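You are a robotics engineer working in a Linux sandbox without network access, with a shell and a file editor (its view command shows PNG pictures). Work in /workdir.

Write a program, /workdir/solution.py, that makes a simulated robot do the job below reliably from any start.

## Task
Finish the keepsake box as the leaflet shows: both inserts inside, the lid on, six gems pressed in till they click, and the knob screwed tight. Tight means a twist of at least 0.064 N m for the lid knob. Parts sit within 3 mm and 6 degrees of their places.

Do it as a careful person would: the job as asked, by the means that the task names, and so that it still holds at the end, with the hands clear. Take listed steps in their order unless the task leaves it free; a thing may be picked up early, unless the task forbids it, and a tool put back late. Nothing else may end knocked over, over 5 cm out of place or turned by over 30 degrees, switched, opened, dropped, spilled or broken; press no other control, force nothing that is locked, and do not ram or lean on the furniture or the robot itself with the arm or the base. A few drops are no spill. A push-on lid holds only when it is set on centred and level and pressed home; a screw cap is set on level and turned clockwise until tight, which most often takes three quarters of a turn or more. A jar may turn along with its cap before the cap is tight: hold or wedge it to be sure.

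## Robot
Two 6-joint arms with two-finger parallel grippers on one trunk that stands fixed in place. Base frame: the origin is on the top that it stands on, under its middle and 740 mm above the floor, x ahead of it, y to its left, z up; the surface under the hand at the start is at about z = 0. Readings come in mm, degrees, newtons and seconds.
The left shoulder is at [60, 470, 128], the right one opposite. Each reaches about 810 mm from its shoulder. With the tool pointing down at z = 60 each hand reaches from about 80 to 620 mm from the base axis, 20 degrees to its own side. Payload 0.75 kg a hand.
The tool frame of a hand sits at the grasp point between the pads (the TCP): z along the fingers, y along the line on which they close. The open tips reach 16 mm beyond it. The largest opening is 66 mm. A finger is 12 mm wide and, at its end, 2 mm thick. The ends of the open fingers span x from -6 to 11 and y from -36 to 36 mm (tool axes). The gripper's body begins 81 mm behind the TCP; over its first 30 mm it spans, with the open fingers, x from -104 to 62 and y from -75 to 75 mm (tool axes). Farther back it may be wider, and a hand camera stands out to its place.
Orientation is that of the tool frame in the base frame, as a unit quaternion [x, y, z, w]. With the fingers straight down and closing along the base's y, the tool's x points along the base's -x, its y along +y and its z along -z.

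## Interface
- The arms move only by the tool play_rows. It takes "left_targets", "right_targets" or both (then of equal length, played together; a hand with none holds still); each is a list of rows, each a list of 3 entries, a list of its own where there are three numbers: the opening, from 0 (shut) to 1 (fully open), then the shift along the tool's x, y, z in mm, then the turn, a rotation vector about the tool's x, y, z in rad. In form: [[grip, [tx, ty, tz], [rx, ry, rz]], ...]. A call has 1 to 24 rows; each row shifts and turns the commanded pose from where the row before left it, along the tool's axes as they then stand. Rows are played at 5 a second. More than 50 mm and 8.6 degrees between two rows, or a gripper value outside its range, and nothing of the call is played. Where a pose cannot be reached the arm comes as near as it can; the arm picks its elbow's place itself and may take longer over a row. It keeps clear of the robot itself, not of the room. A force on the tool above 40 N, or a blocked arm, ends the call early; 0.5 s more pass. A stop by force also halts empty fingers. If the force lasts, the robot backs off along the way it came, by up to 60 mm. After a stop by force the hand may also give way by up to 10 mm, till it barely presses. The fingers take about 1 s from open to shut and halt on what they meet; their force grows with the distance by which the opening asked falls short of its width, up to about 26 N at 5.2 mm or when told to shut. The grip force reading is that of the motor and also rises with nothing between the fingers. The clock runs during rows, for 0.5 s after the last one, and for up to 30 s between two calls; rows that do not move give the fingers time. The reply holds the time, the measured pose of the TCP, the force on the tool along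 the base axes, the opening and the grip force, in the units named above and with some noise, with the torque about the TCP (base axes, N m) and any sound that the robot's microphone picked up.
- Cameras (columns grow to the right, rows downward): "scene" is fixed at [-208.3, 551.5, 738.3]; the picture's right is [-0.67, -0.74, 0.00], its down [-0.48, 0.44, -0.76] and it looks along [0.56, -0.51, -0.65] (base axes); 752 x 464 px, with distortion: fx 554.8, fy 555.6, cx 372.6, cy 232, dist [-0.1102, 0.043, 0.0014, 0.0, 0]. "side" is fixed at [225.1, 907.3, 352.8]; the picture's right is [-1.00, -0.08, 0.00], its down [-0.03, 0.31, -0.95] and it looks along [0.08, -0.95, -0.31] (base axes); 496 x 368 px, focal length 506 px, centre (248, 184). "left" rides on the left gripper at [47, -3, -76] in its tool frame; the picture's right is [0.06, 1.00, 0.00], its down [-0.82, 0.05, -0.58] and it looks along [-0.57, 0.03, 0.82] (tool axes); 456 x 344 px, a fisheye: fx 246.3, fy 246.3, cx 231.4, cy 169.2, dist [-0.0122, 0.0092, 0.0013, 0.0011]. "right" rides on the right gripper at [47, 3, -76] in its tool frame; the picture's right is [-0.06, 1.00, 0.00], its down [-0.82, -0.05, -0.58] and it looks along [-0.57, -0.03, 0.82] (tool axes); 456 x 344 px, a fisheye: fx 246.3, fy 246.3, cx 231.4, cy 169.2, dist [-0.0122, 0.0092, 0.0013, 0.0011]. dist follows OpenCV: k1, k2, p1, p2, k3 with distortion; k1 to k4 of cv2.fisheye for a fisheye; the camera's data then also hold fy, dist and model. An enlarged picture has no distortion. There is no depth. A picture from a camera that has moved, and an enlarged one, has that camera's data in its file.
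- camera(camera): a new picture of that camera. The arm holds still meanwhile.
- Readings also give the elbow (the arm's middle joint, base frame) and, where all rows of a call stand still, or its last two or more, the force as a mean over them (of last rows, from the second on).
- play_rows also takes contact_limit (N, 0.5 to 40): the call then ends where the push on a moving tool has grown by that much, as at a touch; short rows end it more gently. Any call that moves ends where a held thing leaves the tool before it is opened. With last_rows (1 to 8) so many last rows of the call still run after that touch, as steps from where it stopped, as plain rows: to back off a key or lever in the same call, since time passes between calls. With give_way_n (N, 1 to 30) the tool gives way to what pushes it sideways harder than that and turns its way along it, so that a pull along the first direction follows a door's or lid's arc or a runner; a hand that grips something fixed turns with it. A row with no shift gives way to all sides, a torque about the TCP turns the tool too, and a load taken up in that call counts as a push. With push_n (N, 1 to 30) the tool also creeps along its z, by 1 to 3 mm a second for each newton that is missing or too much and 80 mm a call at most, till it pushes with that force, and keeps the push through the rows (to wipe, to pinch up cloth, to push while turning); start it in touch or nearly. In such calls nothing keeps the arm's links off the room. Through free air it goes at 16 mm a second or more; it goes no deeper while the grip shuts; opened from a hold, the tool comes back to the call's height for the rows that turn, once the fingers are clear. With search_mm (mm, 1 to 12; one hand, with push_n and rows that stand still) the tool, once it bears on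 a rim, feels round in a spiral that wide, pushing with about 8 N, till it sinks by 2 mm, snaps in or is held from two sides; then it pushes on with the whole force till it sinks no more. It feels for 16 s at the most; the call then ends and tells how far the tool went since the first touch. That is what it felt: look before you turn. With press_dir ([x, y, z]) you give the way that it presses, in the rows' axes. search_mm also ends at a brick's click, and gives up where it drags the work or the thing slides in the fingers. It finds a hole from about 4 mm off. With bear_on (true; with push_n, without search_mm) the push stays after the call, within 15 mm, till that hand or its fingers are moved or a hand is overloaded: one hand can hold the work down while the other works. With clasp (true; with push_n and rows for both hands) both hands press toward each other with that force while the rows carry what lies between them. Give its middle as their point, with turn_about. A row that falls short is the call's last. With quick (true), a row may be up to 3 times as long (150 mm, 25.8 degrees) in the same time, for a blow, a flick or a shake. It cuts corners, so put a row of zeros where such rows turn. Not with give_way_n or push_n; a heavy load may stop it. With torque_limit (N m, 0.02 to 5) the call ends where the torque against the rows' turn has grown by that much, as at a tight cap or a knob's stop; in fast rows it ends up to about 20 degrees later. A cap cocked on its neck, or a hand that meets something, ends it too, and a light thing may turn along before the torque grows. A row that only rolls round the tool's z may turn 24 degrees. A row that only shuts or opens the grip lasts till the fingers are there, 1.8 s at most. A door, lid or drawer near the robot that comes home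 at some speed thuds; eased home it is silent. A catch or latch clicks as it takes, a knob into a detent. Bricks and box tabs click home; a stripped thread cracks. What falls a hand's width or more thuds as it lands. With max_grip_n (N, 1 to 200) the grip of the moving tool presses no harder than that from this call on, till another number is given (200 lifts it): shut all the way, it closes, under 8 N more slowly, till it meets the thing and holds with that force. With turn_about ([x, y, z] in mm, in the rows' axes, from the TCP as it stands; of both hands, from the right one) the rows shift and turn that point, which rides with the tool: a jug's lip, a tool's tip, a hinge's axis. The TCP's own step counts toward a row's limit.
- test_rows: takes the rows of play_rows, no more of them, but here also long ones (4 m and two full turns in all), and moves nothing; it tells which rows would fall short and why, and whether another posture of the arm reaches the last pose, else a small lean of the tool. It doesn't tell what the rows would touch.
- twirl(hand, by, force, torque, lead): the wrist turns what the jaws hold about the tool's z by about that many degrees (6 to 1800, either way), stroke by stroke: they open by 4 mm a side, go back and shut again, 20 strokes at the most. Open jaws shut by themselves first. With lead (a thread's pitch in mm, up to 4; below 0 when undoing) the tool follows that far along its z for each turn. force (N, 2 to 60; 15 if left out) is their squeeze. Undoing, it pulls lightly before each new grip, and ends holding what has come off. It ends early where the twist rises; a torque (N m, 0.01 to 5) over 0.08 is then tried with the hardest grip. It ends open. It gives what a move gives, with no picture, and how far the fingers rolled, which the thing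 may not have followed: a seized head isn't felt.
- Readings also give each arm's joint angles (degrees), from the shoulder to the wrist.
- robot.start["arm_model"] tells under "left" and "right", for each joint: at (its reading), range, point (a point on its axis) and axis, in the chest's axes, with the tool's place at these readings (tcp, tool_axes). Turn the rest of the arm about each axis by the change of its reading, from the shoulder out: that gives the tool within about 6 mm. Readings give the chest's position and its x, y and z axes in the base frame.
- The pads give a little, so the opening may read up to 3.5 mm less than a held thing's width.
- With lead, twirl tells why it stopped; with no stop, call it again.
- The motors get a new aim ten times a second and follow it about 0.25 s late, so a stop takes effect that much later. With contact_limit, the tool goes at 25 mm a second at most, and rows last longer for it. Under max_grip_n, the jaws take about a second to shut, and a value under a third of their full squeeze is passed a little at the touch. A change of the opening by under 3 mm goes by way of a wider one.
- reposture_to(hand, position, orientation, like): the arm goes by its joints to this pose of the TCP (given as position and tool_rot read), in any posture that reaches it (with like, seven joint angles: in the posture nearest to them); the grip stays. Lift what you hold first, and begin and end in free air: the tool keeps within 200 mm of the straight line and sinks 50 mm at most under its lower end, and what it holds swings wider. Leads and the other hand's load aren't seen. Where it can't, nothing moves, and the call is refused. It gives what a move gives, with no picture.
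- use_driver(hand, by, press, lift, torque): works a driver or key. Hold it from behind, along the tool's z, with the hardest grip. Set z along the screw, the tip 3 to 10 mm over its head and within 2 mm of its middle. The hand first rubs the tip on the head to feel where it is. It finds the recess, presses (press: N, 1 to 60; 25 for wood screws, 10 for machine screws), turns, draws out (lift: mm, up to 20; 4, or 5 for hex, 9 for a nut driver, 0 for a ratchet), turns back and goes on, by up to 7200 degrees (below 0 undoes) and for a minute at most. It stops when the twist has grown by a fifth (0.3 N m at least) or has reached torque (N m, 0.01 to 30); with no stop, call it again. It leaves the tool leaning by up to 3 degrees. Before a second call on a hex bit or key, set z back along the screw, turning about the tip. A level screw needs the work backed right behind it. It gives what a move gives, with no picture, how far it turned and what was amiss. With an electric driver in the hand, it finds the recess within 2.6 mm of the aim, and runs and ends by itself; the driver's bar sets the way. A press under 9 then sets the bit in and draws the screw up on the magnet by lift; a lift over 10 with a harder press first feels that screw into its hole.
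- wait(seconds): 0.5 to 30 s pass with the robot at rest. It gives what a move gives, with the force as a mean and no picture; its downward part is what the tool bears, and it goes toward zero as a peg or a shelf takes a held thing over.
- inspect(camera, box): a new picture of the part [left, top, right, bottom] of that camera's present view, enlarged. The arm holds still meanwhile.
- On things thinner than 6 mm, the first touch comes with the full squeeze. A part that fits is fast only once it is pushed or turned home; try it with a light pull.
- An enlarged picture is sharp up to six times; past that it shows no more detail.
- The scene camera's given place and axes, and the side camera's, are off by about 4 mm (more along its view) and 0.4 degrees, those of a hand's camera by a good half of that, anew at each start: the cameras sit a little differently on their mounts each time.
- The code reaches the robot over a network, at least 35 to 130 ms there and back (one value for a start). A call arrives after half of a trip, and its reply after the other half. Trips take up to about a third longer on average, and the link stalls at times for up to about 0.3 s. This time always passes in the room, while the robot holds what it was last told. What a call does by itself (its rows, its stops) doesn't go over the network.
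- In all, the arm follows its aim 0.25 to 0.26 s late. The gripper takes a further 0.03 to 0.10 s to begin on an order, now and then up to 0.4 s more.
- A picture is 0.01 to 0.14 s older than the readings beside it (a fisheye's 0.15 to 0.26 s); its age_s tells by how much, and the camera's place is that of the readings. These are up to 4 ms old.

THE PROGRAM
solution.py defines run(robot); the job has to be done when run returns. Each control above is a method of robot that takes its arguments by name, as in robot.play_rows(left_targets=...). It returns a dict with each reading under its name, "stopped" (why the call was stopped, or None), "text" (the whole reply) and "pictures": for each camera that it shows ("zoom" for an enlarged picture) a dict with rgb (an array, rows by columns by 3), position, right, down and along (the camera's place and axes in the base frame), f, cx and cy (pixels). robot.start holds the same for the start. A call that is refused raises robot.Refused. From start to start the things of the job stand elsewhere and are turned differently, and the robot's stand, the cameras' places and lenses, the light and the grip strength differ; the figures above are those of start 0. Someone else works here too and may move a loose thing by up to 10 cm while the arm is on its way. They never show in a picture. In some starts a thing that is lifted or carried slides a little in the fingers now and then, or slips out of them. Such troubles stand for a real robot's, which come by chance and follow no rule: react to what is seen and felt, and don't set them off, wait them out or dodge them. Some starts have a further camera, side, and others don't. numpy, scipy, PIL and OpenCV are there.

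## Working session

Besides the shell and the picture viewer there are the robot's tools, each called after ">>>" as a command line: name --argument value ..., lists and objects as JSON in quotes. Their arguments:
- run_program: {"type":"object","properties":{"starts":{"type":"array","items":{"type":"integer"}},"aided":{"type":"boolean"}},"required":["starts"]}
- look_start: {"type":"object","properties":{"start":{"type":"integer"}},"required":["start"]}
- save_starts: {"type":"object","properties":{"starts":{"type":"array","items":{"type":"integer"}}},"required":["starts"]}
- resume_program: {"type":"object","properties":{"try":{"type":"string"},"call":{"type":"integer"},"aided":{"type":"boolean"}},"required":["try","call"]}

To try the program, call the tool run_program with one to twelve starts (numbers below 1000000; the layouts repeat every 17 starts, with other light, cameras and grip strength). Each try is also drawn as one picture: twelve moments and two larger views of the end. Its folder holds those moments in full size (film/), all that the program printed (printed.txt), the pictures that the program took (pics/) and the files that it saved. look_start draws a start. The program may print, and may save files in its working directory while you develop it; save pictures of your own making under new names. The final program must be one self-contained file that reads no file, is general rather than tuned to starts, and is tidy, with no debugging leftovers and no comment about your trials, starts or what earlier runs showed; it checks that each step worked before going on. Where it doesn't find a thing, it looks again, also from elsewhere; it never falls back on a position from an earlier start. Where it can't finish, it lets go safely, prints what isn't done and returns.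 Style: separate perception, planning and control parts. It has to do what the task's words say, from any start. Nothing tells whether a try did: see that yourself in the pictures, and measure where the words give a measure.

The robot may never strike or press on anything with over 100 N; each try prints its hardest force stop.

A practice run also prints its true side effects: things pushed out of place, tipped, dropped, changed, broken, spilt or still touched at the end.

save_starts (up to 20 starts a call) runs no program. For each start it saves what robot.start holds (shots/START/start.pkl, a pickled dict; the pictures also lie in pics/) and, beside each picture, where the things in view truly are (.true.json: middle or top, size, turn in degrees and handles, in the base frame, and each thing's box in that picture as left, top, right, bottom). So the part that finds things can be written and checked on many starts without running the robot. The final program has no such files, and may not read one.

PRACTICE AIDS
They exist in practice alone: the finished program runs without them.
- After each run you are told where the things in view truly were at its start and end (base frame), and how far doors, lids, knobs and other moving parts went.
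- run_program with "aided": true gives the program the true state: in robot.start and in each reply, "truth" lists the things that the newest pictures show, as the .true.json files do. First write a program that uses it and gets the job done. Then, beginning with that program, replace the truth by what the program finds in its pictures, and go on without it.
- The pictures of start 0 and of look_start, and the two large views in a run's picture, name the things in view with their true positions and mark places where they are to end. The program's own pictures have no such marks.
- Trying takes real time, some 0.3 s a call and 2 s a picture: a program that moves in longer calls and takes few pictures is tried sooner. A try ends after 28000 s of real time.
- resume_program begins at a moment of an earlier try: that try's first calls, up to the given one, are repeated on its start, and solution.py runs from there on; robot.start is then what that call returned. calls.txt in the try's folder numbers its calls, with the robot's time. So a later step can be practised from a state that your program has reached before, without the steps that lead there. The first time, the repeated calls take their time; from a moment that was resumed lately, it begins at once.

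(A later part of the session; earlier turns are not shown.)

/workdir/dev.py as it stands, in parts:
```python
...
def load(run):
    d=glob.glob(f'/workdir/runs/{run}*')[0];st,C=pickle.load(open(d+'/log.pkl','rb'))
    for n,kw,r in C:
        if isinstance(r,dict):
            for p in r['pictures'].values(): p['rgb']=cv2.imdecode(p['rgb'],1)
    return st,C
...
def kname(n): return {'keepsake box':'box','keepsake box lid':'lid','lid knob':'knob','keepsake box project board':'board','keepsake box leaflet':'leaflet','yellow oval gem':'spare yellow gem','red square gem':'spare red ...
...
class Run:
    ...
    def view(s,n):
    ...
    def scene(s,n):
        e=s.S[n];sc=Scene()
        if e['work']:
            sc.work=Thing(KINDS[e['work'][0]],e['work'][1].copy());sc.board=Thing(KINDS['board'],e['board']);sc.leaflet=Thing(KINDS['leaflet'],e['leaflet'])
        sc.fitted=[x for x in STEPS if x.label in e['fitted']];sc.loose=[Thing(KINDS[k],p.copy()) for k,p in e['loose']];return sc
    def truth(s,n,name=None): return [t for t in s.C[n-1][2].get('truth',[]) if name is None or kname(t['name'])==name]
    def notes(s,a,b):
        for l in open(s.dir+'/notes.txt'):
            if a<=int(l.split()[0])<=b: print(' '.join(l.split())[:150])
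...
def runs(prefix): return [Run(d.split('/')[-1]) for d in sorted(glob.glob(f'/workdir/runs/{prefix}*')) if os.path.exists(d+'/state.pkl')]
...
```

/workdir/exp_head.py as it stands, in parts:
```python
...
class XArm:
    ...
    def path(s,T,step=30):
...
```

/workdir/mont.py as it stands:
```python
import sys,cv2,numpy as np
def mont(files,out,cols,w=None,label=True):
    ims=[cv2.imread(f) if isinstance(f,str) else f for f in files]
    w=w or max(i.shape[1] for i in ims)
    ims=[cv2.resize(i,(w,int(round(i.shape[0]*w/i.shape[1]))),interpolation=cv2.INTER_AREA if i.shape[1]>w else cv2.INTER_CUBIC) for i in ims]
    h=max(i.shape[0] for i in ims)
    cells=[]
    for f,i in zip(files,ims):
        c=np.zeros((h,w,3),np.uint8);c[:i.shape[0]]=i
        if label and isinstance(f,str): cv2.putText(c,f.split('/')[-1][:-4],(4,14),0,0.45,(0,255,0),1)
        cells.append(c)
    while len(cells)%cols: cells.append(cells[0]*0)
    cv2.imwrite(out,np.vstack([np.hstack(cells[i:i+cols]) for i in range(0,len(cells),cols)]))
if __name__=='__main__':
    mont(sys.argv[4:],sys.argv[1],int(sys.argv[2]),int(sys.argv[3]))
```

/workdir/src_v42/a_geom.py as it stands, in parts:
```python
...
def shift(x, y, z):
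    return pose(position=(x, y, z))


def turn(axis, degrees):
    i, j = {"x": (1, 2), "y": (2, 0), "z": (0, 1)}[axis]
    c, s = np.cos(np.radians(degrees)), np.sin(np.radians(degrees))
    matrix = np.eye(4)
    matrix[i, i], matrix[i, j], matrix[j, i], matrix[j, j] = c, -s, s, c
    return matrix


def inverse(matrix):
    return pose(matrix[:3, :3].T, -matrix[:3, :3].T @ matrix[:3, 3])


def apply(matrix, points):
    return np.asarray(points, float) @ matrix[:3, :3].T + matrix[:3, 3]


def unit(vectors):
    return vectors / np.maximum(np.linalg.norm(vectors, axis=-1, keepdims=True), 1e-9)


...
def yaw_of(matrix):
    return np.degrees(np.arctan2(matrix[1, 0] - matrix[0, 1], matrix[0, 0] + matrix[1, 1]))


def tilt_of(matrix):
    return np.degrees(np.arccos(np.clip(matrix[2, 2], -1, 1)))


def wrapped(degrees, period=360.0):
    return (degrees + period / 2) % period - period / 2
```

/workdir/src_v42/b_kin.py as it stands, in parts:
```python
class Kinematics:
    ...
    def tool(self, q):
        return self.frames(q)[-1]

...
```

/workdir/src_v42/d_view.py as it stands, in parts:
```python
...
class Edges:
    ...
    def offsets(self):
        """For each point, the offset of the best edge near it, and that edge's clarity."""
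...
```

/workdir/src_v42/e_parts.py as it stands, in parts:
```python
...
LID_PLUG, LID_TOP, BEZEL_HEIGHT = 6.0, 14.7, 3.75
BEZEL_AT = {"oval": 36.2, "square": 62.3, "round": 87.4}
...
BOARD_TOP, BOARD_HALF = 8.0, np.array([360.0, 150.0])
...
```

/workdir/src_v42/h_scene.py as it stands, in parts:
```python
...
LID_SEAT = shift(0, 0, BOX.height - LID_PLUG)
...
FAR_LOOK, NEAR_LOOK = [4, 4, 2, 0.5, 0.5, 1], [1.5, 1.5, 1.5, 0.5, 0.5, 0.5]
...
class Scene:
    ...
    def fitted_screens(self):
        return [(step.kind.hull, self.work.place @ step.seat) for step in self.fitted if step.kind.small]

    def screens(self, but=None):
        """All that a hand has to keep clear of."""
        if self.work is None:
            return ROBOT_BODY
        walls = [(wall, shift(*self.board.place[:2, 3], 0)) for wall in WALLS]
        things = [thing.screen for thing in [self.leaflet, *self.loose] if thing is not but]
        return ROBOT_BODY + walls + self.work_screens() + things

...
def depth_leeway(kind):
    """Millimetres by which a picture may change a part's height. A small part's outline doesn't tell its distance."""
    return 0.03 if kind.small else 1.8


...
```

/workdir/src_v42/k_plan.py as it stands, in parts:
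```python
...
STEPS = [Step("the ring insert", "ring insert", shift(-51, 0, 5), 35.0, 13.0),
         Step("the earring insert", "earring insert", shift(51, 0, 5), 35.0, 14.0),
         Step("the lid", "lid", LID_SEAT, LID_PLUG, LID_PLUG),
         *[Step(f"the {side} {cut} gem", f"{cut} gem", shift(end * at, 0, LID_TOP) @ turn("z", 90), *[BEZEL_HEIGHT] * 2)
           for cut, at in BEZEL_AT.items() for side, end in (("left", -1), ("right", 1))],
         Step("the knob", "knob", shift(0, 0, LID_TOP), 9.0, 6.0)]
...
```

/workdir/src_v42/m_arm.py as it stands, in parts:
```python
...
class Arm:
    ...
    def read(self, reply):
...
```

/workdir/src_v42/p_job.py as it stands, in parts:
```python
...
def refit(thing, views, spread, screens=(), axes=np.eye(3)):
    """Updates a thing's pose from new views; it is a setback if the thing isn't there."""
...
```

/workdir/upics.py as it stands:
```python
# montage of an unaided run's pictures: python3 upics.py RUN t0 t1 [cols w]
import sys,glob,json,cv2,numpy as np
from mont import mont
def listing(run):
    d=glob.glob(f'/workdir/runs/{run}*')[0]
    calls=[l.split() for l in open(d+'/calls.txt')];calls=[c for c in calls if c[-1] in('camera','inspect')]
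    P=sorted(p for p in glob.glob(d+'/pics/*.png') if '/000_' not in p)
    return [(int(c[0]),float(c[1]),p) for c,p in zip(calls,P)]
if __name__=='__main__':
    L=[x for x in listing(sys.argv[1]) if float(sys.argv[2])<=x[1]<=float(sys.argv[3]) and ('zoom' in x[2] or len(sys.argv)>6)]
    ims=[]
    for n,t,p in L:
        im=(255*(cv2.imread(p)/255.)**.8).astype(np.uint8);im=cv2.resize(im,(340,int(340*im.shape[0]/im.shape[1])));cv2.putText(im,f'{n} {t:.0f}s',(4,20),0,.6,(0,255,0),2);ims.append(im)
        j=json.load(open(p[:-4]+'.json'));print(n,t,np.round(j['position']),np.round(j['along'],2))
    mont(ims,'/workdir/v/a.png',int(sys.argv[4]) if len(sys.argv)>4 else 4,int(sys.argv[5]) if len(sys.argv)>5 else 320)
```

```bash
cd /workdir && ls runs/042_start422/film; python3 - <<'E'
from upics import listing
L=listing('042_start422')
print([(n,int(t)) for n,t,p in L if 'zoom' in p and t<1000])
E
```

```text
00_0s.png
01_52s.png
02_108s.png
03_183s.png
04_288s.png
05_452s.png
06_633s.png
07_878s.png
08_1081s.png
09_1333s.png
10_1560s.png
11_1862s.png
[(27, 75), (29, 80), (31, 84), (33, 89), (38, 97), (41, 106), (56, 133), (59, 144), (61, 147), (64, 159), (66, 164), (68, 168), (74, 177), (77, 187), (100, 237), (103, 248), (107, 258), (109, 265), (112, 272), (115, 280), (120, 288), (149, 361), (152, 370), (154, 375), (156, 382), (158, 387), (165, 402), (173, 421), (175, 428), (177, 432), (179, 437), (186, 452), (189, 460), (209, 501), (212, 511), (215, 522), (219, 537), (222, 547), (224, 551), (230, 561), (239, 583), (242, 593), (247, 611), (249, 615), (257, 633), (259, 636), (262, 644), (277, 676), (279, 680), (281, 685), (297, 727), (301, 740), (305, 754), (307, 758), (314, 772), (317, 781), (320, 789), (332, 817), (335, 826), (338, 837), (340, 841), (349, 860), (360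, 887), (366, 906), (370, 920), (372, 924), (382, 946), (384, 950), (387, 958), (399, 986), (401, 989), (403, 994)]
```

```bash
cd /workdir && rm -f v/a.png; python3 upics.py 042_start422 500 845 7 230 | tr -s ' ' | awk '{printf "%s | ", $0} NR%3==0{print ""}'
```

```text
209 501.6 [394. 40. 223.] [-0.63 0.02 -0.78] | 212 511.1 [232. 119. 195.] [ 0.75 -0.4 -0.52] | 215 522.9 [431. -37. 153.] [ 0.39 -0.46 -0.8 ] | 
219 537.8 [ 451. -290. 84.] [ 0. 0.98 -0.17] | 222 547.3 [495. -90. 160.] [-0.45 0.23 -0.86] | 224 551.7 [490. -89. 127.] [-0.43 0.25 -0.87] | 
230 561.2 [490. -89. 138.] [-0.47 0.22 -0.86] | 239 583.0 [319. 22. 154.] [-0.56 -0.01 -0.83] | 242 593.3 [ 273. -197. 85.] [-0.01 0.99 -0.16] | 
247 611.2 [235. 23. 166.] [ 0.52 -0.01 -0.86] | 249 615.6 [237. 22. 134.] [ 0.53 -0.03 -0.85] | 257 633.1 [235. 25. 144.] [ 0.49 0.02 -0.87] | 
259 636.5 [322. 74. 189.] [ 0.5 -0.02 -0.87] | 262 644.3 [324. 77. 178.] [ 0.53 -0.04 -0.84] | 277 676.6 [350. 68. 203.] [ 0.42 0.25 -0.87] | 
279 680.5 [256. 47. 169.] [ 0.76 0.26 -0.59] | 281 685.1 [329. 46. 209.] [ 0.42 0.25 -0.87] | 297 727.7 [ 268. -281. 158.] [ 0.52 0.25 -0.81] | 
301 740.7 [ 357. -471. 78.] [-0.26 0.95 -0.16] | 305 754.2 [ 264. -265. 155.] [ 0.58 0.05 -0.81] | 307 758.6 [ 262. -268. 123.] [ 0.6 0.12 -0.79] | 
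314 772.8 [ 261. -269. 141.] [ 0.55 0.06 -0.83] | 317 781.8 [419. -9. 189.] [-0.56 -0. -0.83] | 320 789.8 [412. -9. 179.] [-0.55 0.02 -0.83] | 
332 817.7 [ 501. -124. 154.] [-0.53 0.16 -0.83] | 335 826.0 [ 512. -328. 82.] [-0.25 0.95 -0.18] | 338 837.3 [ 427. -150. 156.] [ 0.46 0.42 -0.79] | 
340 841.7 [ 425. -150. 120.] [ 0.47 0.43 -0.77] | 
```

View /workdir/v/a.png

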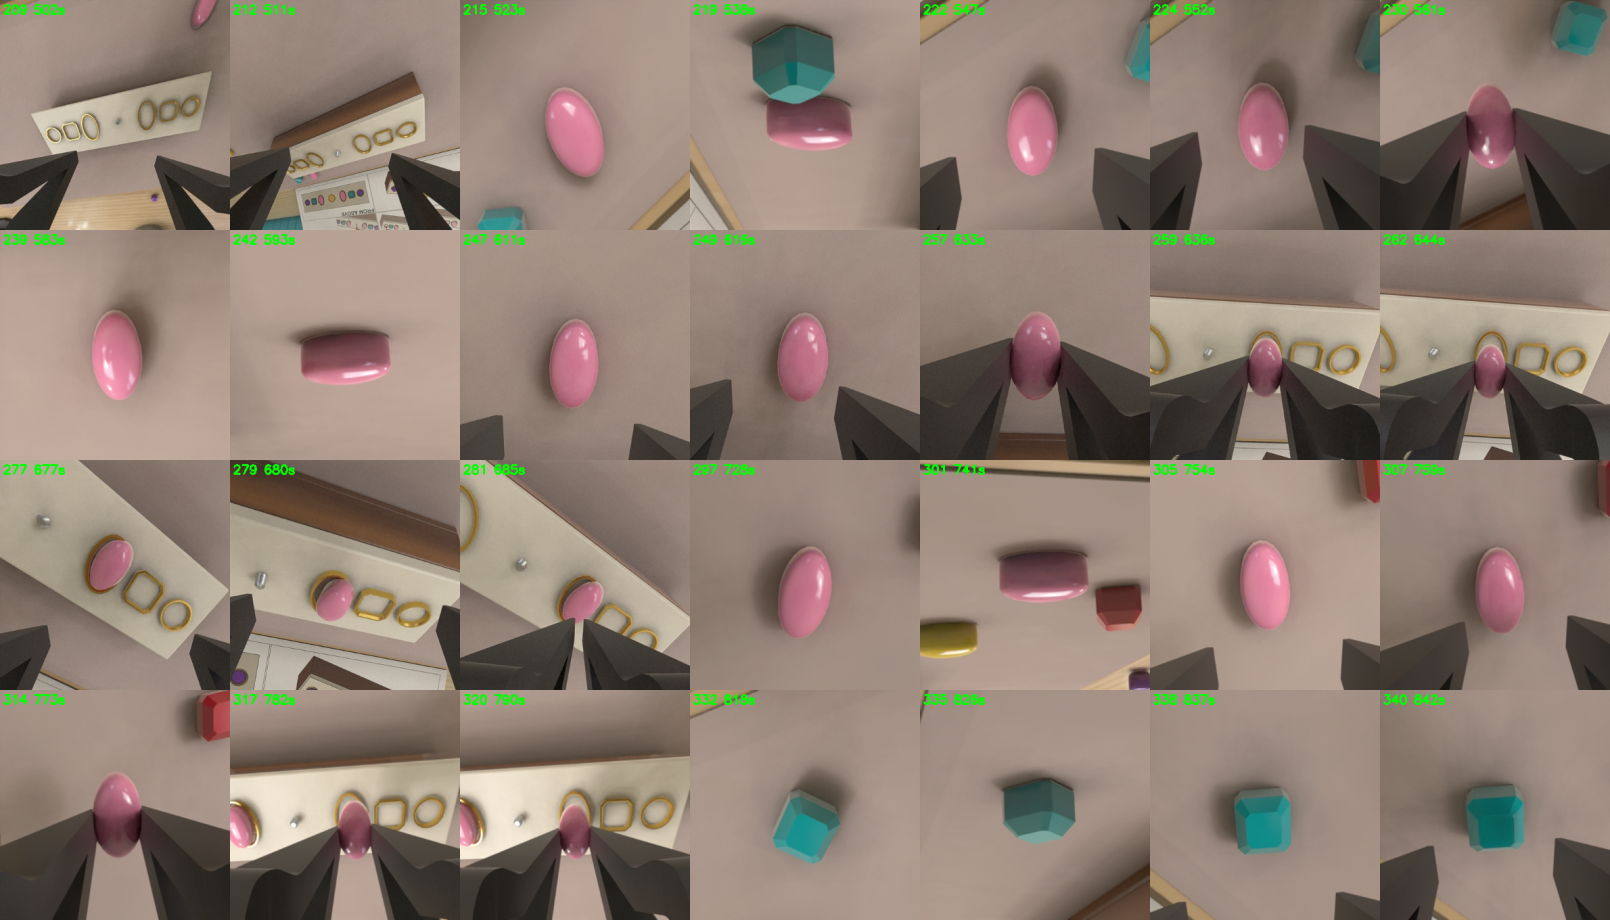

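```bash
cd /workdir && export OMP_NUM_THREADS=1 && cat > t121.py <<'E'
from dev import *
import collections
N=collections.Counter()
for d in sorted(glob.glob('runs/0[23]*')):
    if not os.path.exists(d+'/log.pkl') or int(d[5:8])<24: continue
    L=[l.split() for l in open(d+'/notes.txt')]
    for w in L:
        if w[1]=='PLAN' and 'True' in w and 'gem' in w: N[w[4]]+=1
    P=[int(w[0]) for w in L if w[1:3]==['tip','press']]
    if not P: continue
    st,C=pickle.load(open(d+'/log.pkl','rb'))
    for n in P:
        s=[w for w in L if w[1]=='SEATED?' and int(w[0])<n][-1];name=s[4]+' gem';N['press',s[4]]+=1
        def at(rng):
            for k in rng:
                r=C[k-1][2]
                T=r.get('truth') if isinstance(r,dict) and r['pictures'] else None
                if T:
                    lid=[t for t in T if kname(t['name'])=='lid']
                    if not lid: continue
                    c=np.array(lid[0]['centre']);y=lid[0]['yaw'];y=y if np.sin(np.radians(y))>0 else y+180
                    Pl=shift(*c)@turn('z',y);seat=np.array([BEZEL_AT[s[4]]*(1 if s[3]=='left' else -1),0,0])
                    g=[(apply(inverse(Pl),t['centre'])-seat,t) for t in T if t['name']==name]
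                    g=[x for x in g if np.linalg.norm(x[0][:2])<10]
                    if g: return g[0][0].round().astype(int).tolist(),round(wrapped(g[0][1]['yaw']-y,180 if 'oval' in name else 90)),g[0][1]['tilt']
        if s[4]!='round': print(d[5:],n,s[3],s[4],'before',at(range(n,n-14,-1)),'after',at(range(n+1,len(C))),'click',[w[-1] for w in L if int(w[0])==n and w[1]=='tip'])
print(N)
E
python3 t121.py
```

```text
024_start136 222 left oval before ([0, -1, 11], 0, 0) after ([0, -1, 10], 0, 0) click ['1']
024_start136 297 right oval before ([0, -1, 11], -1, 9) after ([0, 1, 10], -1, 0) click ['1']
024_start136 373 left square before ([0, 0, 11], 0, 0) after ([0, 0, 10], 0, 0) click ['1']
024_start139 225 left oval before ([0, 0, 11], 1, 0) after ([0, 0, 10], 1, 0) click ['1']
024_start141 262 left oval before ([0, 0, 11], 0, 0) after ([0, 0, 10], 0, 0) click ['1']
024_start141 371 left square before ([0, -1, 11], 0, 0) after ([0, 0, 10], 0, 0) click ['1']
024_start142 268 right oval before ([0, 0, 11], 1, 0) after ([0, 0, 10], 1, 0) click ['1']
024_start142 336 left square before ([0, -1, 11], 0, 0) after ([0, 0, 10], 0, 0) click ['1']
024_start142 380 right square before ([0, 0, 11], 0, 0) after ([0, 0, 10], 0, 0) click ['1']
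024_start143 187 left oval before ([0, 0, 11], 0, 0) after ([0, 0, 10], 0, 0) click ['1']
024_start143 228 right oval before ([1, 0, 11], 0, 0) after ([0, 0, 10], 0, 0) click ['1']
024_start143 272 left square before ([0, 0, 11], 1, 0) after ([0, 0, 10], 1, 0) click ['1']
024_start143 317 right square before ([0, 0, 11], 2, 0) after ([0, 0, 10], 2, 0) click ['1']
024_start145 316 left oval before ([0, 1, 11], -1, 0) after ([0, 0, 10], -1, 0) click ['1']
024_start145 444 left square before ([0, 0, 9], 1, 0) after ([0, 1, 10], 1, 0) click ['1']
024_start147 193 left oval before ([0, 0, 9], 2, 0) after ([0, 0, 10], 2, 0) click ['1']
024_start147 364 right oval before ([0, 0, 11], 0, 0) after ([0, 0, 10], 0, 0) click ['1']
024_start147 437 left square before ([1, 0, 11], 0, 0) after ([0, 1, 10], 0, 0) click ['1']
024_start147 478 right square before ([0, -1, 11], 0, 0) after ([0, 0, 10], 0, 0) click ['1']
025_start146 368 right oval before ([0, 0, 9], -1, 0) after ([0, 0, 10], -1, 0) click ['1']
025_start146 436 left square before ([0, 1, 11], 0, 0) after ([0, 0, 10], 0, 0) click ['1']
025_start148 182 left oval before ([0, 0, 11], 2, 0) after ([0, 0, 10], 1, 0) click ['1']
025_start148 292 left square before ([0, 0, 9], 0, 0) after ([0, 0, 10], 0, 0) click ['1']
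025_start148 336 right square before ([0, 0, 11], 1, 0) after ([0, 0, 10], 1, 0) click ['1']
025_start149 774 left square before ([0, 0, 11], 0, 0) after ([0, 0, 10], 0, 0) click ['1']
025_start150 215 left oval before ([0, 0, 11], -1, 0) after ([0, 0, 10], -1, 0) click ['1']
025_start150 287 right oval before ([0, 1, 11], 2, 0) after ([0, 1, 10], 2, 0) click ['1']
025_start150 358 left square before ([1, 0, 11], 0, 0) after ([0, 0, 10], 0, 0) click ['1']
025_start150 401 right square before ([0, -1, 11], 0, 0) after ([0, 0, 10], 0, 0) click ['1']
025_start151 201 left oval before ([0, 0, 11], -2, 0) after ([0, -1, 10], -2, 0) click ['1']
025_start151 303 right oval before ([0, 1, 11], 3, 9) after ([0, 1, 10], 0, 0) click ['1']
025_start151 342 left square before ([0, 0, 11], -2, 0) after ([0, 0, 10], -2, 0) click ['1']
025_start152 213 left oval before ([0, 1, 11], 5, 10) after ([0, 0, 10], 2, 0) click ['1']
025_start152 335 right oval before ([0, 0, 11], 0, 0) after ([0, 0, 10], 0, 0) click ['1']
025_start152 408 left square before ([0, 0, 11], 0, 0) after ([0, 0, 10], 0, 0) click ['1']
025_start152 452 right square before ([0, 0, 11], 0, 0) after ([0, 0, 10], 0, 0) click ['1']
025_start153 200 left oval before ([0, 0, 11], 1, 0) after ([0, 0, 10], 1, 0) click ['1']
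025_start153 274 right oval before ([0, 0, 11], 0, 0) after ([0, 0, 10], 0, 0) click ['1']
025_start153 347 left square before ([0, 0, 9], 0, 0) after ([0, 0, 10], 0, 0) click ['1']
025_start164 279 right oval before ([0, 0, 11], 0, 0) after ([0, 0, 10], 0, 0) click ['1']
025_start164 350 left square before ([0, 1, 11], 0, 0) after ([0, 1, 10], 0, 0) click ['1']
025_start167 218 left oval before ([0, 0, 11], 2, 0) after ([0, 0, 10], 2, 0) click ['1']
025_start167 289 right oval before ([0, -2, 11], 3, 8) after ([0, 0, 10], 1, 0) click ['1']
025_start167 359 left square before ([0, 0, 11], 1, 0) after ([0, 0, 10], 1, 0) click ['1']
026_start170 205 left oval before ([0, 2, 11], 4, 10) after ([0, 0, 10], -1, 0) click ['1']
026_start170 274 right oval before ([0, 0, 11], -2, 0) after ([0, 0, 10], -1, 0) click ['1']
026_start170 371 left square before ([0, 0, 11], 0, 0) after ([0, 0, 10], 0, 0) click ['1']
026_start174 199 left oval before ([-1, 0, 11], -2, 0) after ([0, 0, 10], -2, 0) click ['1']
026_start174 275 right oval before ([0, 1, 11], -2, 0) after ([0, 1, 10], 0, 0) click ['1']
026_start174 318 left square before ([0, 0, 11], 0, 0) after ([0, 0, 10], 0, 0) click ['1']
026_start174 369 right square before ([0, 0, 11], -1, 0) after ([0, 0, 10], -1, 0) click ['1']
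026_start176 263 left oval before ([-1, -1, 11], 0, 0) after ([0, 0, 10], 0, 0) click ['1']
026_start176 500 right square before ([0, 0, 9], 0, 0) after ([0, 0, 10], 0, 0) click ['1']
026_start179 221 left oval before ([0, 0, 11], 2, 0) after ([0, 0, 10], 2, 0) click ['1']
026_start179 292 right oval before ([0, 0, 9], 0, 0) after ([0, 0, 10], 0, 0) click ['1']
026_start179 359 left square before ([0, -1, 11], 0, 0) after ([0, 0, 10], 0, 0) click ['1']
026_start181 201 left oval before ([1, 1, 11], -1, 0) after ([0, 0, 10], -1, 0) click ['1']
026_start181 362 left square before ([0, 1, 11], 0, 0) after ([0, 0, 10], 0, 0) click ['1']
026_start181 401 right square before ([0, -1, 11], 0, 0) after ([0, 0, 10], 0, 0) click ['1']
026_start183 181 left oval before ([-1, -1, 11], -1, 0) after ([0, -1, 10], -1, 0) click ['1']
026_start183 249 right oval before ([0, 0, 11], 0, 0) after ([0, 0, 10], 0, 0) click ['1']
026_start183 313 left square before ([0, 0, 11], -1, 0) after ([0, 0, 10], -1, 0) click ['1']
026_start183 411 right square before ([0, 0, 11], 0, 0) after ([0, 0, 10], 0, 0) click ['1']
026_start184 256 left oval before ([0, 0, 11], 0, 0) after ([0, 0, 10], 0, 0) click ['1']
026_start184 328 right oval before ([0, 0, 11], 0, 0) after ([0, -1, 10], 0, 0) click ['1']
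026_start184 405 left square before ([0, 0, 11], 1, 0) after ([0, 0, 10], 0, 0) click ['1']
026_start186 298 left oval before ([0, 0, 9], 0, 0) after ([0, 0, 10], 0, 0) click ['1']
026_start186 376 right oval before ([0, 0, 11], -2, 0) after ([0, 0, 10], -2, 0) click ['1']
026_start186 482 left square before ([0, 0, 11], 0, 0) after ([0, 0, 10], 0, 0) click ['1']
026_start186 559 right square before ([0, -1, 11], 0, 0) after ([0, -1, 10], 0, 0) click ['1']
028_start188 235 left oval before ([0, 0, 11], -2, 0) after ([0, 0, 10], -1, 0) click ['1']
028_start188 309 right oval before ([0, -1, 11], 1, 0) after ([0, 0, 10], 1, 0) click ['1']
028_start188 384 left square before ([2, 0, 11], 2, 16) after ([0, -1, 10], 2, 0) click ['1']
028_start188 460 right square before ([0, 1, 11], 0, 0) after ([0, 1, 10], 0, 0) click ['1']
028_start189 348 left square before ([0, 0, 11], 0, 0) after ([0, 0, 10], 0, 0) click ['1']
028_start189 422 right square before ([-1, 0, 11], -1, 0) after ([0, 0, 10], -1, 0) click ['1']
028_start190 210 left oval before ([0, 0, 11], 2, 0) after ([0, 0, 10], 2, 0) click ['1']
028_start190 333 left square before ([0, 0, 11], -1, 0) after ([0, 0, 10], -1, 0) click ['1']
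028_start190 384 right square before ([0, -2, 11], 2, 17) after ([0, 0, 10], 2, 0) click ['1']
028_start192 365 left square before ([0, 0, 11], 0, 0) after ([0, 0, 10], 0, 0) click ['1']
028_start193 411 left oval before ([0, -1, 11], -1, 0) after ([0, -1, 10], -1, 0) click ['1']
028_start193 521 left square before ([-1, -1, 11], 0, 0) after ([0, -1, 10], 0, 0) click ['1']
028_start194 230 left oval before ([1, 2, 11], 3, 7) after ([0, -1, 10], 3, 0) click ['1']
028_start194 410 right oval before ([0, 0, 11], 2, 0) after ([0, 0, 10], 2, 0) click ['1']
028_start194 456 left square before ([0, 0, 11], -1, 0) after ([0, 0, 10], 0, 0) click ['1']
028_start194 505 right square before ([0, 0, 9], -1, 0) after ([0, -1, 10], -1, 0) click ['1']
028_start197 314 right oval before ([0, -1, 11], 1, 0) after ([0, -1, 10], 1, 0) click ['1']
028_start197 382 left square before ([0, 0, 11], 0, 0) after ([0, 0, 10], 0, 0) click ['1']
028_start197 452 right square before ([0, -1, 11], 1, 0) after ([0, 0, 10], 1, 0) click ['1']
028_start199 220 left oval before ([0, -1, 11], 0, 0) after ([0, -1, 10], 0, 0) click ['1']
028_start199 296 right oval before ([0, 0, 11], 2, 0) after ([0, 0, 10], 2, 0) click ['1']
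028_start199 376 right square before ([0, -1, 11], 1, 0) after ([0, -1, 10], 1, 0) click ['1']
028_start200 183 left oval before ([0, 0, 11], 1, 0) after ([0, 0, 10], 1, 0) click ['1']
028_start200 250 right oval before ([0, -1, 11], -1, 0) after ([0, 0, 10], -1, 0) click ['1']
028_start200 327 left square before ([0, -1, 11], 0, 0) after ([0, 0, 10], 0, 0) click ['1']
028_start200 424 right square before ([-1, 0, 11], 0, 0) after ([0, 0, 10], 0, 0) click ['1']
028_start202 194 left oval before ([0, 0, 11], 0, 0) after ([0, 0, 10], 1, 0) click ['1']
028_start202 263 right oval before ([0, 0, 11], -1, 0) after ([0, 0, 10], -1, 0) click ['1']
028_start202 312 left square before ([0, 0, 11], 0, 0) after ([0, 0, 10], 0, 0) click ['1']
028_start203 220 left oval before ([-1, 0, 11], 4, 10) after ([0, 0, 10], 1, 0) click ['1']
028_start203 289 right oval before ([-1, 1, 11], 1, 0) after ([0, 1, 10], 1, 0) click ['1']
028_start203 373 left square before ([1, 0, 11], -1, 0) after ([0, 0, 10], -1, 0) click ['1']
028_start203 461 right square before ([0, 0, 11], 0, 0) after ([0, 0, 10], 0, 0) click ['1']
028_start205 340 right oval before ([0, 1, 11], 1, 0) after ([1, 1, 10], 1, 0) click ['1']
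030_start238 210 left oval before ([0, 0, 11], 0, 0) after ([0, 0, 10], 0, 0) click ['1']
030_start238 284 right oval before ([0, 1, 11], -2, 0) after ([0, 1, 10], -2, 0) click ['1']
030_start238 360 left square before ([0, 1, 11], 1, 0) after ([0, 1, 10], 1, 0) click ['1']
035_start238 202 left oval before ([0, 0, 11], 2, 0) after ([0, 0, 10], 2, 0) click ['1']
035_start238 282 right oval before ([0, 1, 11], -1, 0) after ([0, 0, 10], -1, 0) click ['1']
035_start238 355 left square before ([0, 0, 11], -1, 0) after ([0, 0, 10], 0, 0) click ['1']
035_start242 199 left oval before ([0, 0, 11], 0, 0) after ([0, 0, 10], 0, 0) click ['1']
035_start242 274 right oval before ([0, 1, 11], 0, 0) after ([0, 1, 10], 0, 0) click ['1']
035_start303 220 left oval before ([0, 2, 11], 7, 10) after ([0, 0, 10], -1, 0) click ['1']
035_start303 288 right oval before ([0, 1, 11], -1, 0) after ([0, 0, 10], -1, 0) click ['1']
035_start303 362 left square before ([0, 0, 11], 0, 0) after ([0, 0, 10], 0, 0) click ['1']
035_start322 268 right oval before ([0, 0, 11], 0, 0) after ([0, 0, 10], 0, 0) click ['1']
035_start330 212 left oval before ([-1, 0, 11], 0, 0) after ([0, 0, 10], 0, 0) click ['1']
035_start330 259 right oval before ([-1, 1, 11], 5, 10) after ([0, 0, 10], 4, 0) click ['1']
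035_start330 304 left square before ([0, 0, 9], 0, 0) after ([0, 0, 10], 0, 0) click ['1']
035_start330 380 right square before ([0, 0, 11], 0, 0) after ([0, 0, 10], 0, 0) click ['1']
035_start339 333 left square before ([0, -1, 11], -1, 0) after ([0, -1, 10], -1, 0) click ['1']
035_start344 339 left oval before ([0, 0, 11], 1, 0) after ([0, 0, 10], 1, 0) click ['1']
035_start344 415 right oval before ([1, -1, 11], -5, 10) after ([0, 1, 10], 2, 0) click ['1']
035_start344 456 left square before ([2, 0, 12], 1, 2) after ([0, 0, 10], -3, 0) click ['1']
035_start344 508 right square before ([0, 0, 11], -1, 0) after ([0, 0, 10], -1, 0) click ['1']
035_start356 277 right oval before ([0, 0, 11], 0, 0) after ([0, 0, 10], 0, 0) click ['1']
035_start356 343 left square before ([0, 0, 11], 0, 0) after ([0, 0, 10], 0, 0) click ['1']
035_start360 223 left oval before ([-1, -1, 11], 0, 0) after ([0, 0, 10], 0, 0) click ['1']
035_start360 335 left square before ([0, 0, 11], 0, 0) after ([0, 0, 10], 0, 0) click ['1']
035_start360 382 right square before ([0, 0, 11], 0, 0) after ([0, 0, 10], 0, 0) click ['1']
035_start366 223 left oval before ([0, 0, 11], 1, 0) after ([0, 0, 10], 1, 0) click ['1']
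035_start366 505 right square before ([0, 0, 9], 0, 0) after ([0, 0, 10], 1, 0) click ['1']
035_start371 229 left oval before ([1, 2, 11], 2, 8) after ([0, 0, 10], 1, 0) click ['1']
035_start371 308 right oval before ([1, -2, 11], 1, 11) after ([0, 0, 10], 0, 0) click ['1']
035_start371 388 left square before ([0, 1, 11], 0, 0) after ([0, -1, 10], -1, 0) click ['1']
035_start371 437 right square before ([0, 0, 9], 0, 0) after ([0, 1, 10], 0, 0) click ['1']
038_start413 434 left square before ([1, -1, 11], 0, 0) after ([0, 0, 10], 0, 0) click ['1']
Counter({'oval': 117, 'square': 113, 'round': 111, ('press', 'round'): 72, ('press', 'oval'): 71, ('press', 'square'): 66})
```

```bash
cd /workdir && export OMP_NUM_THREADS=1 && cat rec.py | head -70; cat > t122.py <<'E'
from dev import *
out=[]
for r in runs(sys.argv[1]):
    L=[l.split() for l in open(r.dir+'/notes.txt')];ns=sorted(r.S)
    for w in L:
        if w[1]!='entry': continue
        m=int(w[0]);n=max(k for k in ns if k<=m);e=r.S[n]
        if e['by']!='see_work' or e['work'][0]!='lid': continue
        plan=[x for x in L if x[1]=='PLAN' and int(x[0])<m][-1]
        if 'gem' not in plan: continue
        step=[s for s in STEPS if s.label==' '.join(plan[2:6])][0]
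        sc=r.scene(n);v=r.view(n);model=r.M[(e['side'],e['offsets'].tobytes())];tool=model.tool(e['q'])
        part=min((t for t in sc.loose if t.kind is step.kind),key=lambda t:np.linalg.norm(t.middle-tool[:3,3]))
        refit(part,[v],[2,1,depth_leeway(part.kind),1,3,1.5],axes=tool);v.screens.append(part.screen)
        refit(sc.work,[v],NEAR_LOOK,sc.fitted_screens())
        lid=r.truth(n,'lid');g=[t for t in r.truth(n,step.kind.name) if t['centre'][2]>70]
        if not lid or not g: continue
        lid=lid[0];y=yaw_of(sc.work.place);y=y+wrapped(lid['yaw']-y,180)
        believed=part.middle-apply(sc.work.place,sc.work.kind.middle);true=np.array(g[0]['centre'])-lid['centre']
        seatb=(sc.work.place@step.seat)[:3,3]-apply(sc.work.place,(0,0,LID_TOP));seatt=apply(turn('z',y),step.seat[:3,3]*(1,1,0))
        err=tool[:3,:3].T@((true-seatt)-(believed-seatb))
        nxt=[x for x in L if x[1]=='SEATED?' and m<int(x[0])<m+12];tilt=int(nxt[0][-2]) if nxt else -1
        down=[x for x in L if x[1]=='down' and int(x[0])>=m][0];dz=float(' '.join(down[2:]).strip('[]').split()[2])
        ent=np.array(' '.join(w[2:]).strip('[]').split(),float)
        out.append((r.name,n,step.kind.name,e['side'],err,tool[:3,:3].T@ent[:3],tilt,dz,tool[:3,:3].copy(),g[0]['tilt'],tilt_of(part.place)))
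pickle.dump(out,open(f'g{sys.argv[1]}.pkl','wb'))
E
(for p in 035 026; do timeout 280 python3 t122.py $p; done > o1.txt 2>&1 &) ; for p in 028 025; do timeout 280 python3 t122.py $p; done > o2.txt 2>&1; sleep 20; cat o1.txt o2.txt | tail; ls g0*.pkl
```

```text
import pickle
NOTES = []
def note(*a):
    NOTES.append((len(CALLS), ' '.join(np.array2string(x, precision=2, suppress_small=True) if isinstance(x, np.ndarray) else (f'{x:.2f}' if isinstance(x, float) else str(x)) for x in a)))
CALLS = []
def d6(a,b):
    d=difference(a,b);d[3:]=np.degrees(d[3:]);return d
class Recorder:
    def __init__(s, robot):
        s._r = robot; s.start = robot.start; s.Refused = robot.Refused
    def __getattr__(s, name):
        def call(**kw):
            try: r = getattr(s._r, name)(**kw)
            except s._r.Refused as e:
                CALLS.append((name, kw, 'REFUSED ' + str(e))); raise
            c = dict(r); c['pictures'] = {k: {**p, 'rgb': cv2.imencode('.png', p['rgb'])[1]} for k, p in r.get('pictures', {}).items()} if name in ('camera', 'inspect') else {}
            CALLS.append((name, kw, c)); return r
        return call
_run = run
def run(robot):
    try: _run(Recorder(robot))
    finally:
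        pickle.dump((robot.start, CALLS), open('log.pkl', 'wb'))
        pickle.dump(STATE, open('state.pkl', 'wb'))
        open('notes.txt', 'w').write(''.join(f'{n} {t}\n' for n, t in NOTES))
STATE, WORKERS = {}, []
_look, _init = Arm.look, Worker.__init__
def init2(s, r): _init(s, r); WORKERS.append(s)
def look2(s, *a, **k):
    import sys
    v = _look(s, *a, **k); sc = WORKERS[-1].scene
    STATE[len(CALLS)] = dict(side=s.side,q=s.q.copy(),width=s.width,offsets=s.model.offsets.copy(),mount=s.model.mount.copy(),by=sys._getframe(1).f_code.co_name,
          work=sc.work and (sc.work.kind.name,sc.work.place.copy()),board=sc.board and sc.board.place.copy(),leaflet=sc.leaflet and sc.leaflet.place.copy(),fitted=[x.label for x in sc.fitted],
          loose=[(t.kind.name,t.place.copy()) for t in sc.loose],load=s.load and (s.load.part.kind.name,s.load.hold.copy()))
    return v
Arm.look, Worker.__init__ = look2, init2
_seated = Scene.seated
def seated2(s, step, views, *a):
    v = _seated(s, step, views, *a)
    T = [t for t in CALLS[-1][2].get('truth', []) if t['name'].endswith(step.kind.name)]
    if T:
        seat = s.work.place @ step.seat
        t = min(T, key=lambda t: np.linalg.norm(np.array(t['centre'])[:2] - seat[:2, 3]))
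        note('SEATED?', step.label, v, t['centre'], t['tilt'], t['yaw'])
    return v
Scene.seated = seated2
g025.pkl
g026.pkl
g028.pkl
g035.pkl
```

```bash
cd /workdir && sleep 30; pgrep -f t122; cat > t123.py <<'E'
from dev import *
O=sum((pickle.load(open(f'g{p}.pkl','rb')) for p in('025','026','028','035')),[])
for k in('oval gem','square gem','round gem'):
    for side in('left','right'):
        X=[o for o in O if o[2]==k and o[3]==side];E=np.array([o[4] for o in X]);N=np.array([o[5] for o in X])
        print(k,side,len(X),'err',E.mean(0),E.std(0),'entry',N.mean(0),N.std(0),'caught',sum(o[6]>3 for o in X))
print()
for o in O:
    if o[6]>3: print(o[0],o[1],o[2],o[3],o[4],o[5],o[6],o[7],o[8][:,0],o[9],round(o[10],1))
for t in(-1,0): print(t,np.percentile([o[7] for o in O if o[6]==t],[0,10,50,90,100]))
E
python3 t123.py
```

```text
oval gem left 76 err [ 1.14 -0.23  1.29] [0.94 0.48 1.38] entry [-0.04 -0.13  0.59] [0.65 0.78 1.67] caught 12
oval gem right 11 err [ 0.13 -0.13  2.78] [0.55 0.46 0.59] entry [ 0.1  -0.31  0.15] [0.61 0.45 1.37] caught 0
square gem left 56 err [ 0.87 -0.08  1.39] [0.79 0.64 1.52] entry [-0.06 -0.03  0.8 ] [0.67 0.67 1.1 ] caught 1
square gem right 28 err [ 0.01 -0.12  2.55] [0.68 0.78 1.36] entry [0.3  0.18 0.66] [0.66 0.64 1.4 ] caught 1
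round gem left 44 err [ 1.17 -0.14  1.35] [0.97 0.46 1.57] entry [-0.17 -0.02  0.33] [0.81 0.59 1.45] caught 2
round gem right 40 err [0.6  0.15 2.32] [0.83 0.65 1.12] entry [-0.11 -0.09  0.69] [0.9  0.45 1.13] caught 2

025_start149 352 oval gem left [ 1.67 -0.11  1.06] [0.38 1.42 1.64] 16 -0.57 [-1.   -0.04 -0.07] 4 1.8
025_start151 256 oval gem left [ 1.95 -0.3  -1.17] [ 0.4  -1.53  0.25] 9 0.0 [-1.   -0.   -0.02] 3 1.7
025_start152 196 oval gem left [ 1.68 -0.18 -0.12] [ 0.3  -1.35  0.91] 10 0.32 [-1.    0.02 -0.03] 3 0.8
025_start167 271 oval gem left [ 3.14 -0.47 -1.9 ] [-0.63  0.17  2.04] 8 -1.21 [1.   0.04 0.04] 3 1.6
026_start170 160 oval gem left [ 1.6  -0.04  0.93] [ 0.56 -0.42 -0.1 ] 10 1.51 [-1.    0.   -0.05] 2 1.4
028_start188 364 square gem left [ 2.01  0.18 -1.72] [ 1.53 -0.73  1.57] 16 -0.97 [-0.01  1.   -0.02] 3 2.0
028_start188 485 round gem left [ 1.8  -0.1  -0.43] [ 1.15 -0.83  2.11] 23 1.46 [-0.25  0.97  0.02] 2 3.4
028_start190 358 square gem right [-1.2  -1.82  3.24] [ 0.28 -0.22 -0.55] 17 4.07 [ 0.   -0.99 -0.12] 6 1.4
028_start190 486 round gem right [0.27 1.   3.01] [-1.55 -0.43 -0.04] 11 2.84 [-0.27 -0.96 -0.1 ] 5 0.5
028_start194 181 oval gem left [ 2.11 -0.5  -0.7 ] [-0.16  0.1   1.3 ] 7 0.96 [-1.   -0.   -0.04] 3 1.7
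028_start203 199 oval gem left [ 1.21 -1.09  1.44] [-0.45 -1.12  0.04] 10 2.35 [-1. -0. -0.] 1 0.9
028_start203 561 round gem right [ 1.62 -0.16 -0.27] [-0.41  0.55 -0.37] 12 0.17 [-0.25 -0.97  0.03] 2 3.3
035_start303 198 oval gem left [ 1.93 -0.38  0.5 ] [-0.15 -0.71  0.03] 10 1.07 [-1.   -0.04 -0.01] 2 2.1
035_start303 476 round gem left [ 2.15  0.03 -0.63] [ 0.74 -0.81  2.59] 13 0.99 [-0.27  0.96  0.06] 4 4.8
035_start330 235 oval gem left [ 1.79 -0.87 -0.3 ] [ 1.01 -0.5   0.09] 10 -0.18 [-1.   -0.01 -0.01] 2 1.1
035_start344 395 oval gem left [ 0.97 -0.91  1.45] [0.23 1.16 0.82] 10 2.76 [1.   0.   0.03] 4 3.0
035_start371 208 oval gem left [ 2.25 -0.32 -0.27] [-0.53 -0.58 -2.99] 8 1.13 [-1.    0.01  0.  ] 1 1.6
035_start371 286 oval gem left [ 1.92 -0.26 -0.9 ] [-0.08 -1.55  2.26] 11 0.88 [1.   0.02 0.03] 2 2.8
-1 [-1.37 -0.61  0.21  1.65 11.91]
0 [-1.78 -0.9   0.78  2.06  2.98]
```

```bash
cd /workdir && export OMP_NUM_THREADS=1 && python3 - <<'E'
s=open('t122.py').read()
s=s.replace("tilt_of(part.place)))","tilt_of(part.place),F))")
s=s.replace("        out.append(","""        pk=[k for k in ns if k<n and r.S[k]['by']=='pick'][-2:];e0=r.S[pk[0]];t0=model.tool(e0['q']);pp=min((p for k,p in e0['loose'] if k==step.kind.name),key=lambda p:np.linalg.norm((p-t0)[:2,3]))
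        tg=min(r.truth(pk[0],step.kind.name),key=lambda t:np.linalg.norm(np.array(t['centre'])[:2]-pp[:2,3]))
        F=dict(lidz=sc.work.place[2,3]-BOARD_TOP-LID_SEAT[2,3],pickreach=np.linalg.norm((t0[:3,3]-model.shoulder)[:2]),reach=np.linalg.norm((tool[:3,3]-model.shoulder)[:2]),gemz=pp[2,3],
          hold=(inverse(tool)@part.place)[:3,3],mount=model.mount[:3,3].copy(),off=model.offsets.copy(),pickerr=t0[:3,:3].T@(np.array(tg['centre'])-apply(pp,step.kind.middle)),picktilt=tg['tilt'],q0=e0['q'],q=e['q'],
          liderr=tool[:3,:3].T@(np.array(lid['centre'])-apply(sc.work.place,(0,0,12))),lidtilt=tilt_of(sc.work.place),lean=np.degrees(np.arcsin(t0[2,0])),t0=t0,tool=tool,shoulder=model.shoulder)
        out.append(""")
open('t122.py','w').write(s)
E
(for p in 035 026; do timeout 280 python3 t122.py $p; done > o1.txt 2>&1 &) ; for p in 028 025; do timeout 280 python3 t122.py $p; done > o2.txt 2>&1; while pgrep -f t122.py >/dev/null; do sleep 3; done; cat o1.txt o2.txt | tail; cat > t124.py <<'E'
from dev import *
O=sum((pickle.load(open(f'g{p}.pkl','rb')) for p in('025','026','028','035')),[])
y=np.array([o[4][0] for o in O]);z=np.array([o[4][2] for o in O]);print(len(y),y.mean(),y.std(),np.polyfit(z,y,1),np.std(y-np.polyval(np.polyfit(z,y,1),z)))
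F=[o[-1] for o in O]
X={k:np.array([f[k] for f in F],float) for k in('lidz','pickreach','reach','gemz','lean')}
X['left']=np.array([o[3]=='left' for o in O],float)
for k in('hold','mount','pickerr','liderr','off','q0','q'):
    for i in range(len(F[0][k])): X[f'{k}{i}']=np.array([f[k][i] for f in F])
X['radial0']=np.array([f['t0'][:2,0]@unit((f['t0'][:3,3]-f['shoulder'])[:2]) for f in F]);X['radial']=np.array([f['tool'][:2,0]@unit((f['tool'][:3,3]-f['shoulder'])[:2]) for f in F])
for k,x in sorted(X.items(),key=lambda kv:-abs(np.nan_to_num(np.corrcoef(kv[1],y)[0,1])))[:12]: print(k,'r %.2f slope %.4f mean %.2f sd %.2f'%(np.corrcoef(x,y)[0,1],np.polyfit(x,y,1)[0],x.mean(),x.std()))
ch=[]
for _ in range(5):
    best=None
    for k in X:
        if 'err' in k: continue
        A=np.c_[np.ones(len(y)),*[X[c] for c in ch+[k]]];c=np.linalg.lstsq(A,y,rcond=None)[0];s=np.std(y-A@c)
        if best is None or s<best[0]: best=s,k,c
    ch.append(best[1]);print(ch,round(best[0],2),best[2].round(4).tolist())
runs_=np.array([o[0]+o[3] for o in O]);print('within run+arm sd',np.sqrt(sum(((y[runs_==r]-y[runs_==r].mean())**2).sum() for r in set(runs_))/(len(y)-len(set(runs_)))))
E
python3 t124.py
```

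```text
255 0.8334495125743088 0.9404410419367314 [-0.49  1.66] 0.597575147333215
lidz r 0.61 slope 0.4984 mean 0.26 sd 1.15
liderr2 r 0.61 slope 0.4960 mean 0.23 sd 1.16
hold0 r -0.41 slope -0.3183 mean 2.27 sd 1.20
q00 r -0.38 slope -0.0071 mean -31.91 sd 50.07
left r 0.36 slope 0.7345 mean 0.69 sd 0.46
mount1 r -0.36 slope -0.1087 mean -1.22 sd 3.08
q0 r -0.35 slope -0.0064 mean -18.62 sd 50.90
lean r 0.30 slope 0.1805 mean -2.26 sd 1.55
pickreach r 0.29 slope 0.0030 mean 460.58 sd 92.94
q01 r 0.28 slope 0.0155 mean 25.68 sd 17.01
q02 r -0.26 slope -0.0095 mean 87.09 sd 26.09
off2 r -0.24 slope -0.6811 mean -0.40 sd 0.33
['lidz'] 0.74 [0.706, 0.4984]
['lidz', 'hold0'] 0.71 [1.1696, 0.4391, -0.1974]
['lidz', 'hold0', 'lean'] 0.69 [1.4219, 0.4026, -0.2041, 0.101]
['lidz', 'hold0', 'lean', 'hold2'] 0.67 [-2.2253, 0.4026, -0.2125, 0.1255, 0.1829]
['lidz', 'hold0', 'lean', 'hold2', 'q4'] 0.67 [-1.3924, 0.4044, -0.2193, 0.1129, 0.1852, -0.0117]
within run+arm sd 0.6854369768585921
```

```bash
cd /workdir && export OMP_NUM_THREADS=1 && python3 - <<'E'
s=open('t122.py').read()
s=s.replace("        if 'gem' not in plan: continue\n","")
s=s.replace("s.label==' '.join(plan[2:6])","s.label in(' '.join(plan[2:6]),' '.join(plan[2:4]))")
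s=s.replace("x[1]=='down' and int(x[0])>=m","x[1] in('down','sunk') and int(x[0])>=m")
s=s.replace("F=dict(","F=dict(seatz=(sc.work.place@step.seat)[2,3]-BOARD_TOP-LID_SEAT[2,3]-LID_TOP,sight=tool[:3,:3].T@unit((sc.work.place@step.seat)[:3,3]-v.eye),")
open('t122.py','w').write(s)
E
(for p in 035 026; do timeout 280 python3 t122.py $p; done > o1.txt 2>&1 &) ; for p in 028 025; do timeout 280 python3 t122.py $p; done > o2.txt 2>&1; while pgrep -f "python3 t122" >/dev/null; do sleep 3; done; cat o1.txt o2.txt | tail; cat > t125.py <<'E'
from dev import *
O=sum((pickle.load(open(f'g{p}.pkl','rb')) for p in('025','026','028','035')),[])
for k in('oval gem','square gem','round gem','knob'):
  for side in('left','right',None):
    X=[o for o in O if o[2]==k and side in(o[3],None)]
    if len(X)<4: continue
    E=np.array([o[4] for o in X]);s=np.array([o[-1]['seatz'] for o in X]);S=np.array([o[-1]['sight']/o[-1]['sight'][2] for o in X]);h=np.array([o[-1]['hold'] for o in X])
    C=E+s[:,None]*S
    print(k,side,len(X),'raw',E.mean(0),E.std(0),'pinned',C.mean(0),C.std(0),'slope %.2f'%np.polyfit(s,E[:,0],1)[0],'sight %.2f'%S[:,0].mean(),'hold',h.mean(0)[0].round(2),h.std(0)[0].round(2))
G=[o for o in O if 'gem' in o[2]]
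for w in(0,.5,.75,1):
    c=np.array([o[4][0]+w*o[-1]['seatz']*o[-1]['sight'][0]/o[-1]['sight'][2] for o in G]);print(w,c.mean().round(2),c.std().round(2),'caught:',np.sort((c-c.mean()+[o[5][0] for o in G])[[o[6]>3 for o in G]]))
E
python3 t125.py
```

```text
oval gem left 76 raw [ 1.14 -0.23  1.29] [0.94 0.48 1.38] pinned [ 0.88 -0.21  1.99] [0.77 0.47 0.87] slope 0.57 sight -0.38 hold 2.5 1.09
oval gem right 11 raw [ 0.13 -0.13  2.78] [0.55 0.46 0.59] pinned [ 0.61 -0.09  1.52] [0.6  0.48 0.86] slope 0.07 sight -0.38 hold 2.55 0.83
oval gem None 87 raw [ 1.01 -0.22  1.48] [0.96 0.48 1.4 ] pinned [ 0.84 -0.19  1.93] [0.76 0.47 0.89] slope 0.52 sight -0.38 hold 2.5 1.06
square gem left 56 raw [ 0.87 -0.08  1.39] [0.79 0.64 1.52] pinned [ 0.52 -0.06  2.36] [0.72 0.63 1.08] slope 0.30 sight -0.37 hold 2.01 1.03
square gem right 28 raw [ 0.01 -0.12  2.55] [0.68 0.78 1.36] pinned [ 0.07 -0.12  2.38] [0.6  0.79 1.09] slope 0.29 sight -0.38 hold 2.86 1.21
square gem None 84 raw [ 0.59 -0.09  1.78] [0.86 0.69 1.57] pinned [ 0.37 -0.08  2.37] [0.71 0.69 1.08] slope 0.38 sight -0.37 hold 2.29 1.17
round gem left 44 raw [ 1.17 -0.14  1.35] [0.97 0.46 1.57] pinned [ 0.9  -0.12  2.04] [0.78 0.46 0.93] slope 0.60 sight -0.37 hold 1.67 1.19
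round gem right 40 raw [0.6  0.15 2.32] [0.83 0.65 1.12] pinned [0.6  0.14 2.29] [0.65 0.66 0.83] slope 0.42 sight -0.37 hold 2.39 1.37
round gem None 84 raw [ 0.9  -0.    1.81] [0.95 0.58 1.46] pinned [0.76 0.   2.16] [0.74 0.58 0.89] slope 0.52 sight -0.37 hold 2.01 1.33
knob left 37 raw [ 0.56 -0.19  1.22] [0.93 0.5  1.42] pinned [ 0.18 -0.16  2.33] [0.76 0.51 0.96] slope 0.60 sight -0.35 hold -0.55 1.23
knob right 5 raw [-0.53  0.21  3.27] [0.34 0.26 0.68] pinned [-0.18  0.24  2.28] [0.3  0.25 0.46] slope 0.29 sight -0.35 hold 0.46 1.09
knob None 42 raw [ 0.43 -0.14  1.46] [0.95 0.5  1.51] pinned [ 0.14 -0.11  2.33] [0.73 0.5  0.91] slope 0.56 sight -0.35 hold -0.43 1.26
0 0.83 0.94 caught: [-2.11 -1.75 -0.07  0.37  0.38  0.9   0.95  1.01  1.12  1.14  1.22  1.33  1.51  1.68  1.97  2.05  2.11  2.7 ]
0.5 0.75 0.83 caught: [-1.89 -1.69 -0.23 -0.17  0.3   0.51  0.57  0.59  0.93  1.05  1.06  1.14  1.39  1.55  1.67  1.74  1.9   2.22]
0.75 0.7 0.79 caught: [-1.78 -1.66 -0.44 -0.31  0.27  0.32  0.38  0.38  0.83  0.98  1.    1.05  1.32  1.47  1.49  1.56  1.86  1.98]
1 0.66 0.76 caught: [-1.66 -1.63 -0.72 -0.39  0.13  0.17  0.19  0.23  0.73  0.9   0.96  0.96  1.26  1.28  1.37  1.43  1.73  1.83]
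```

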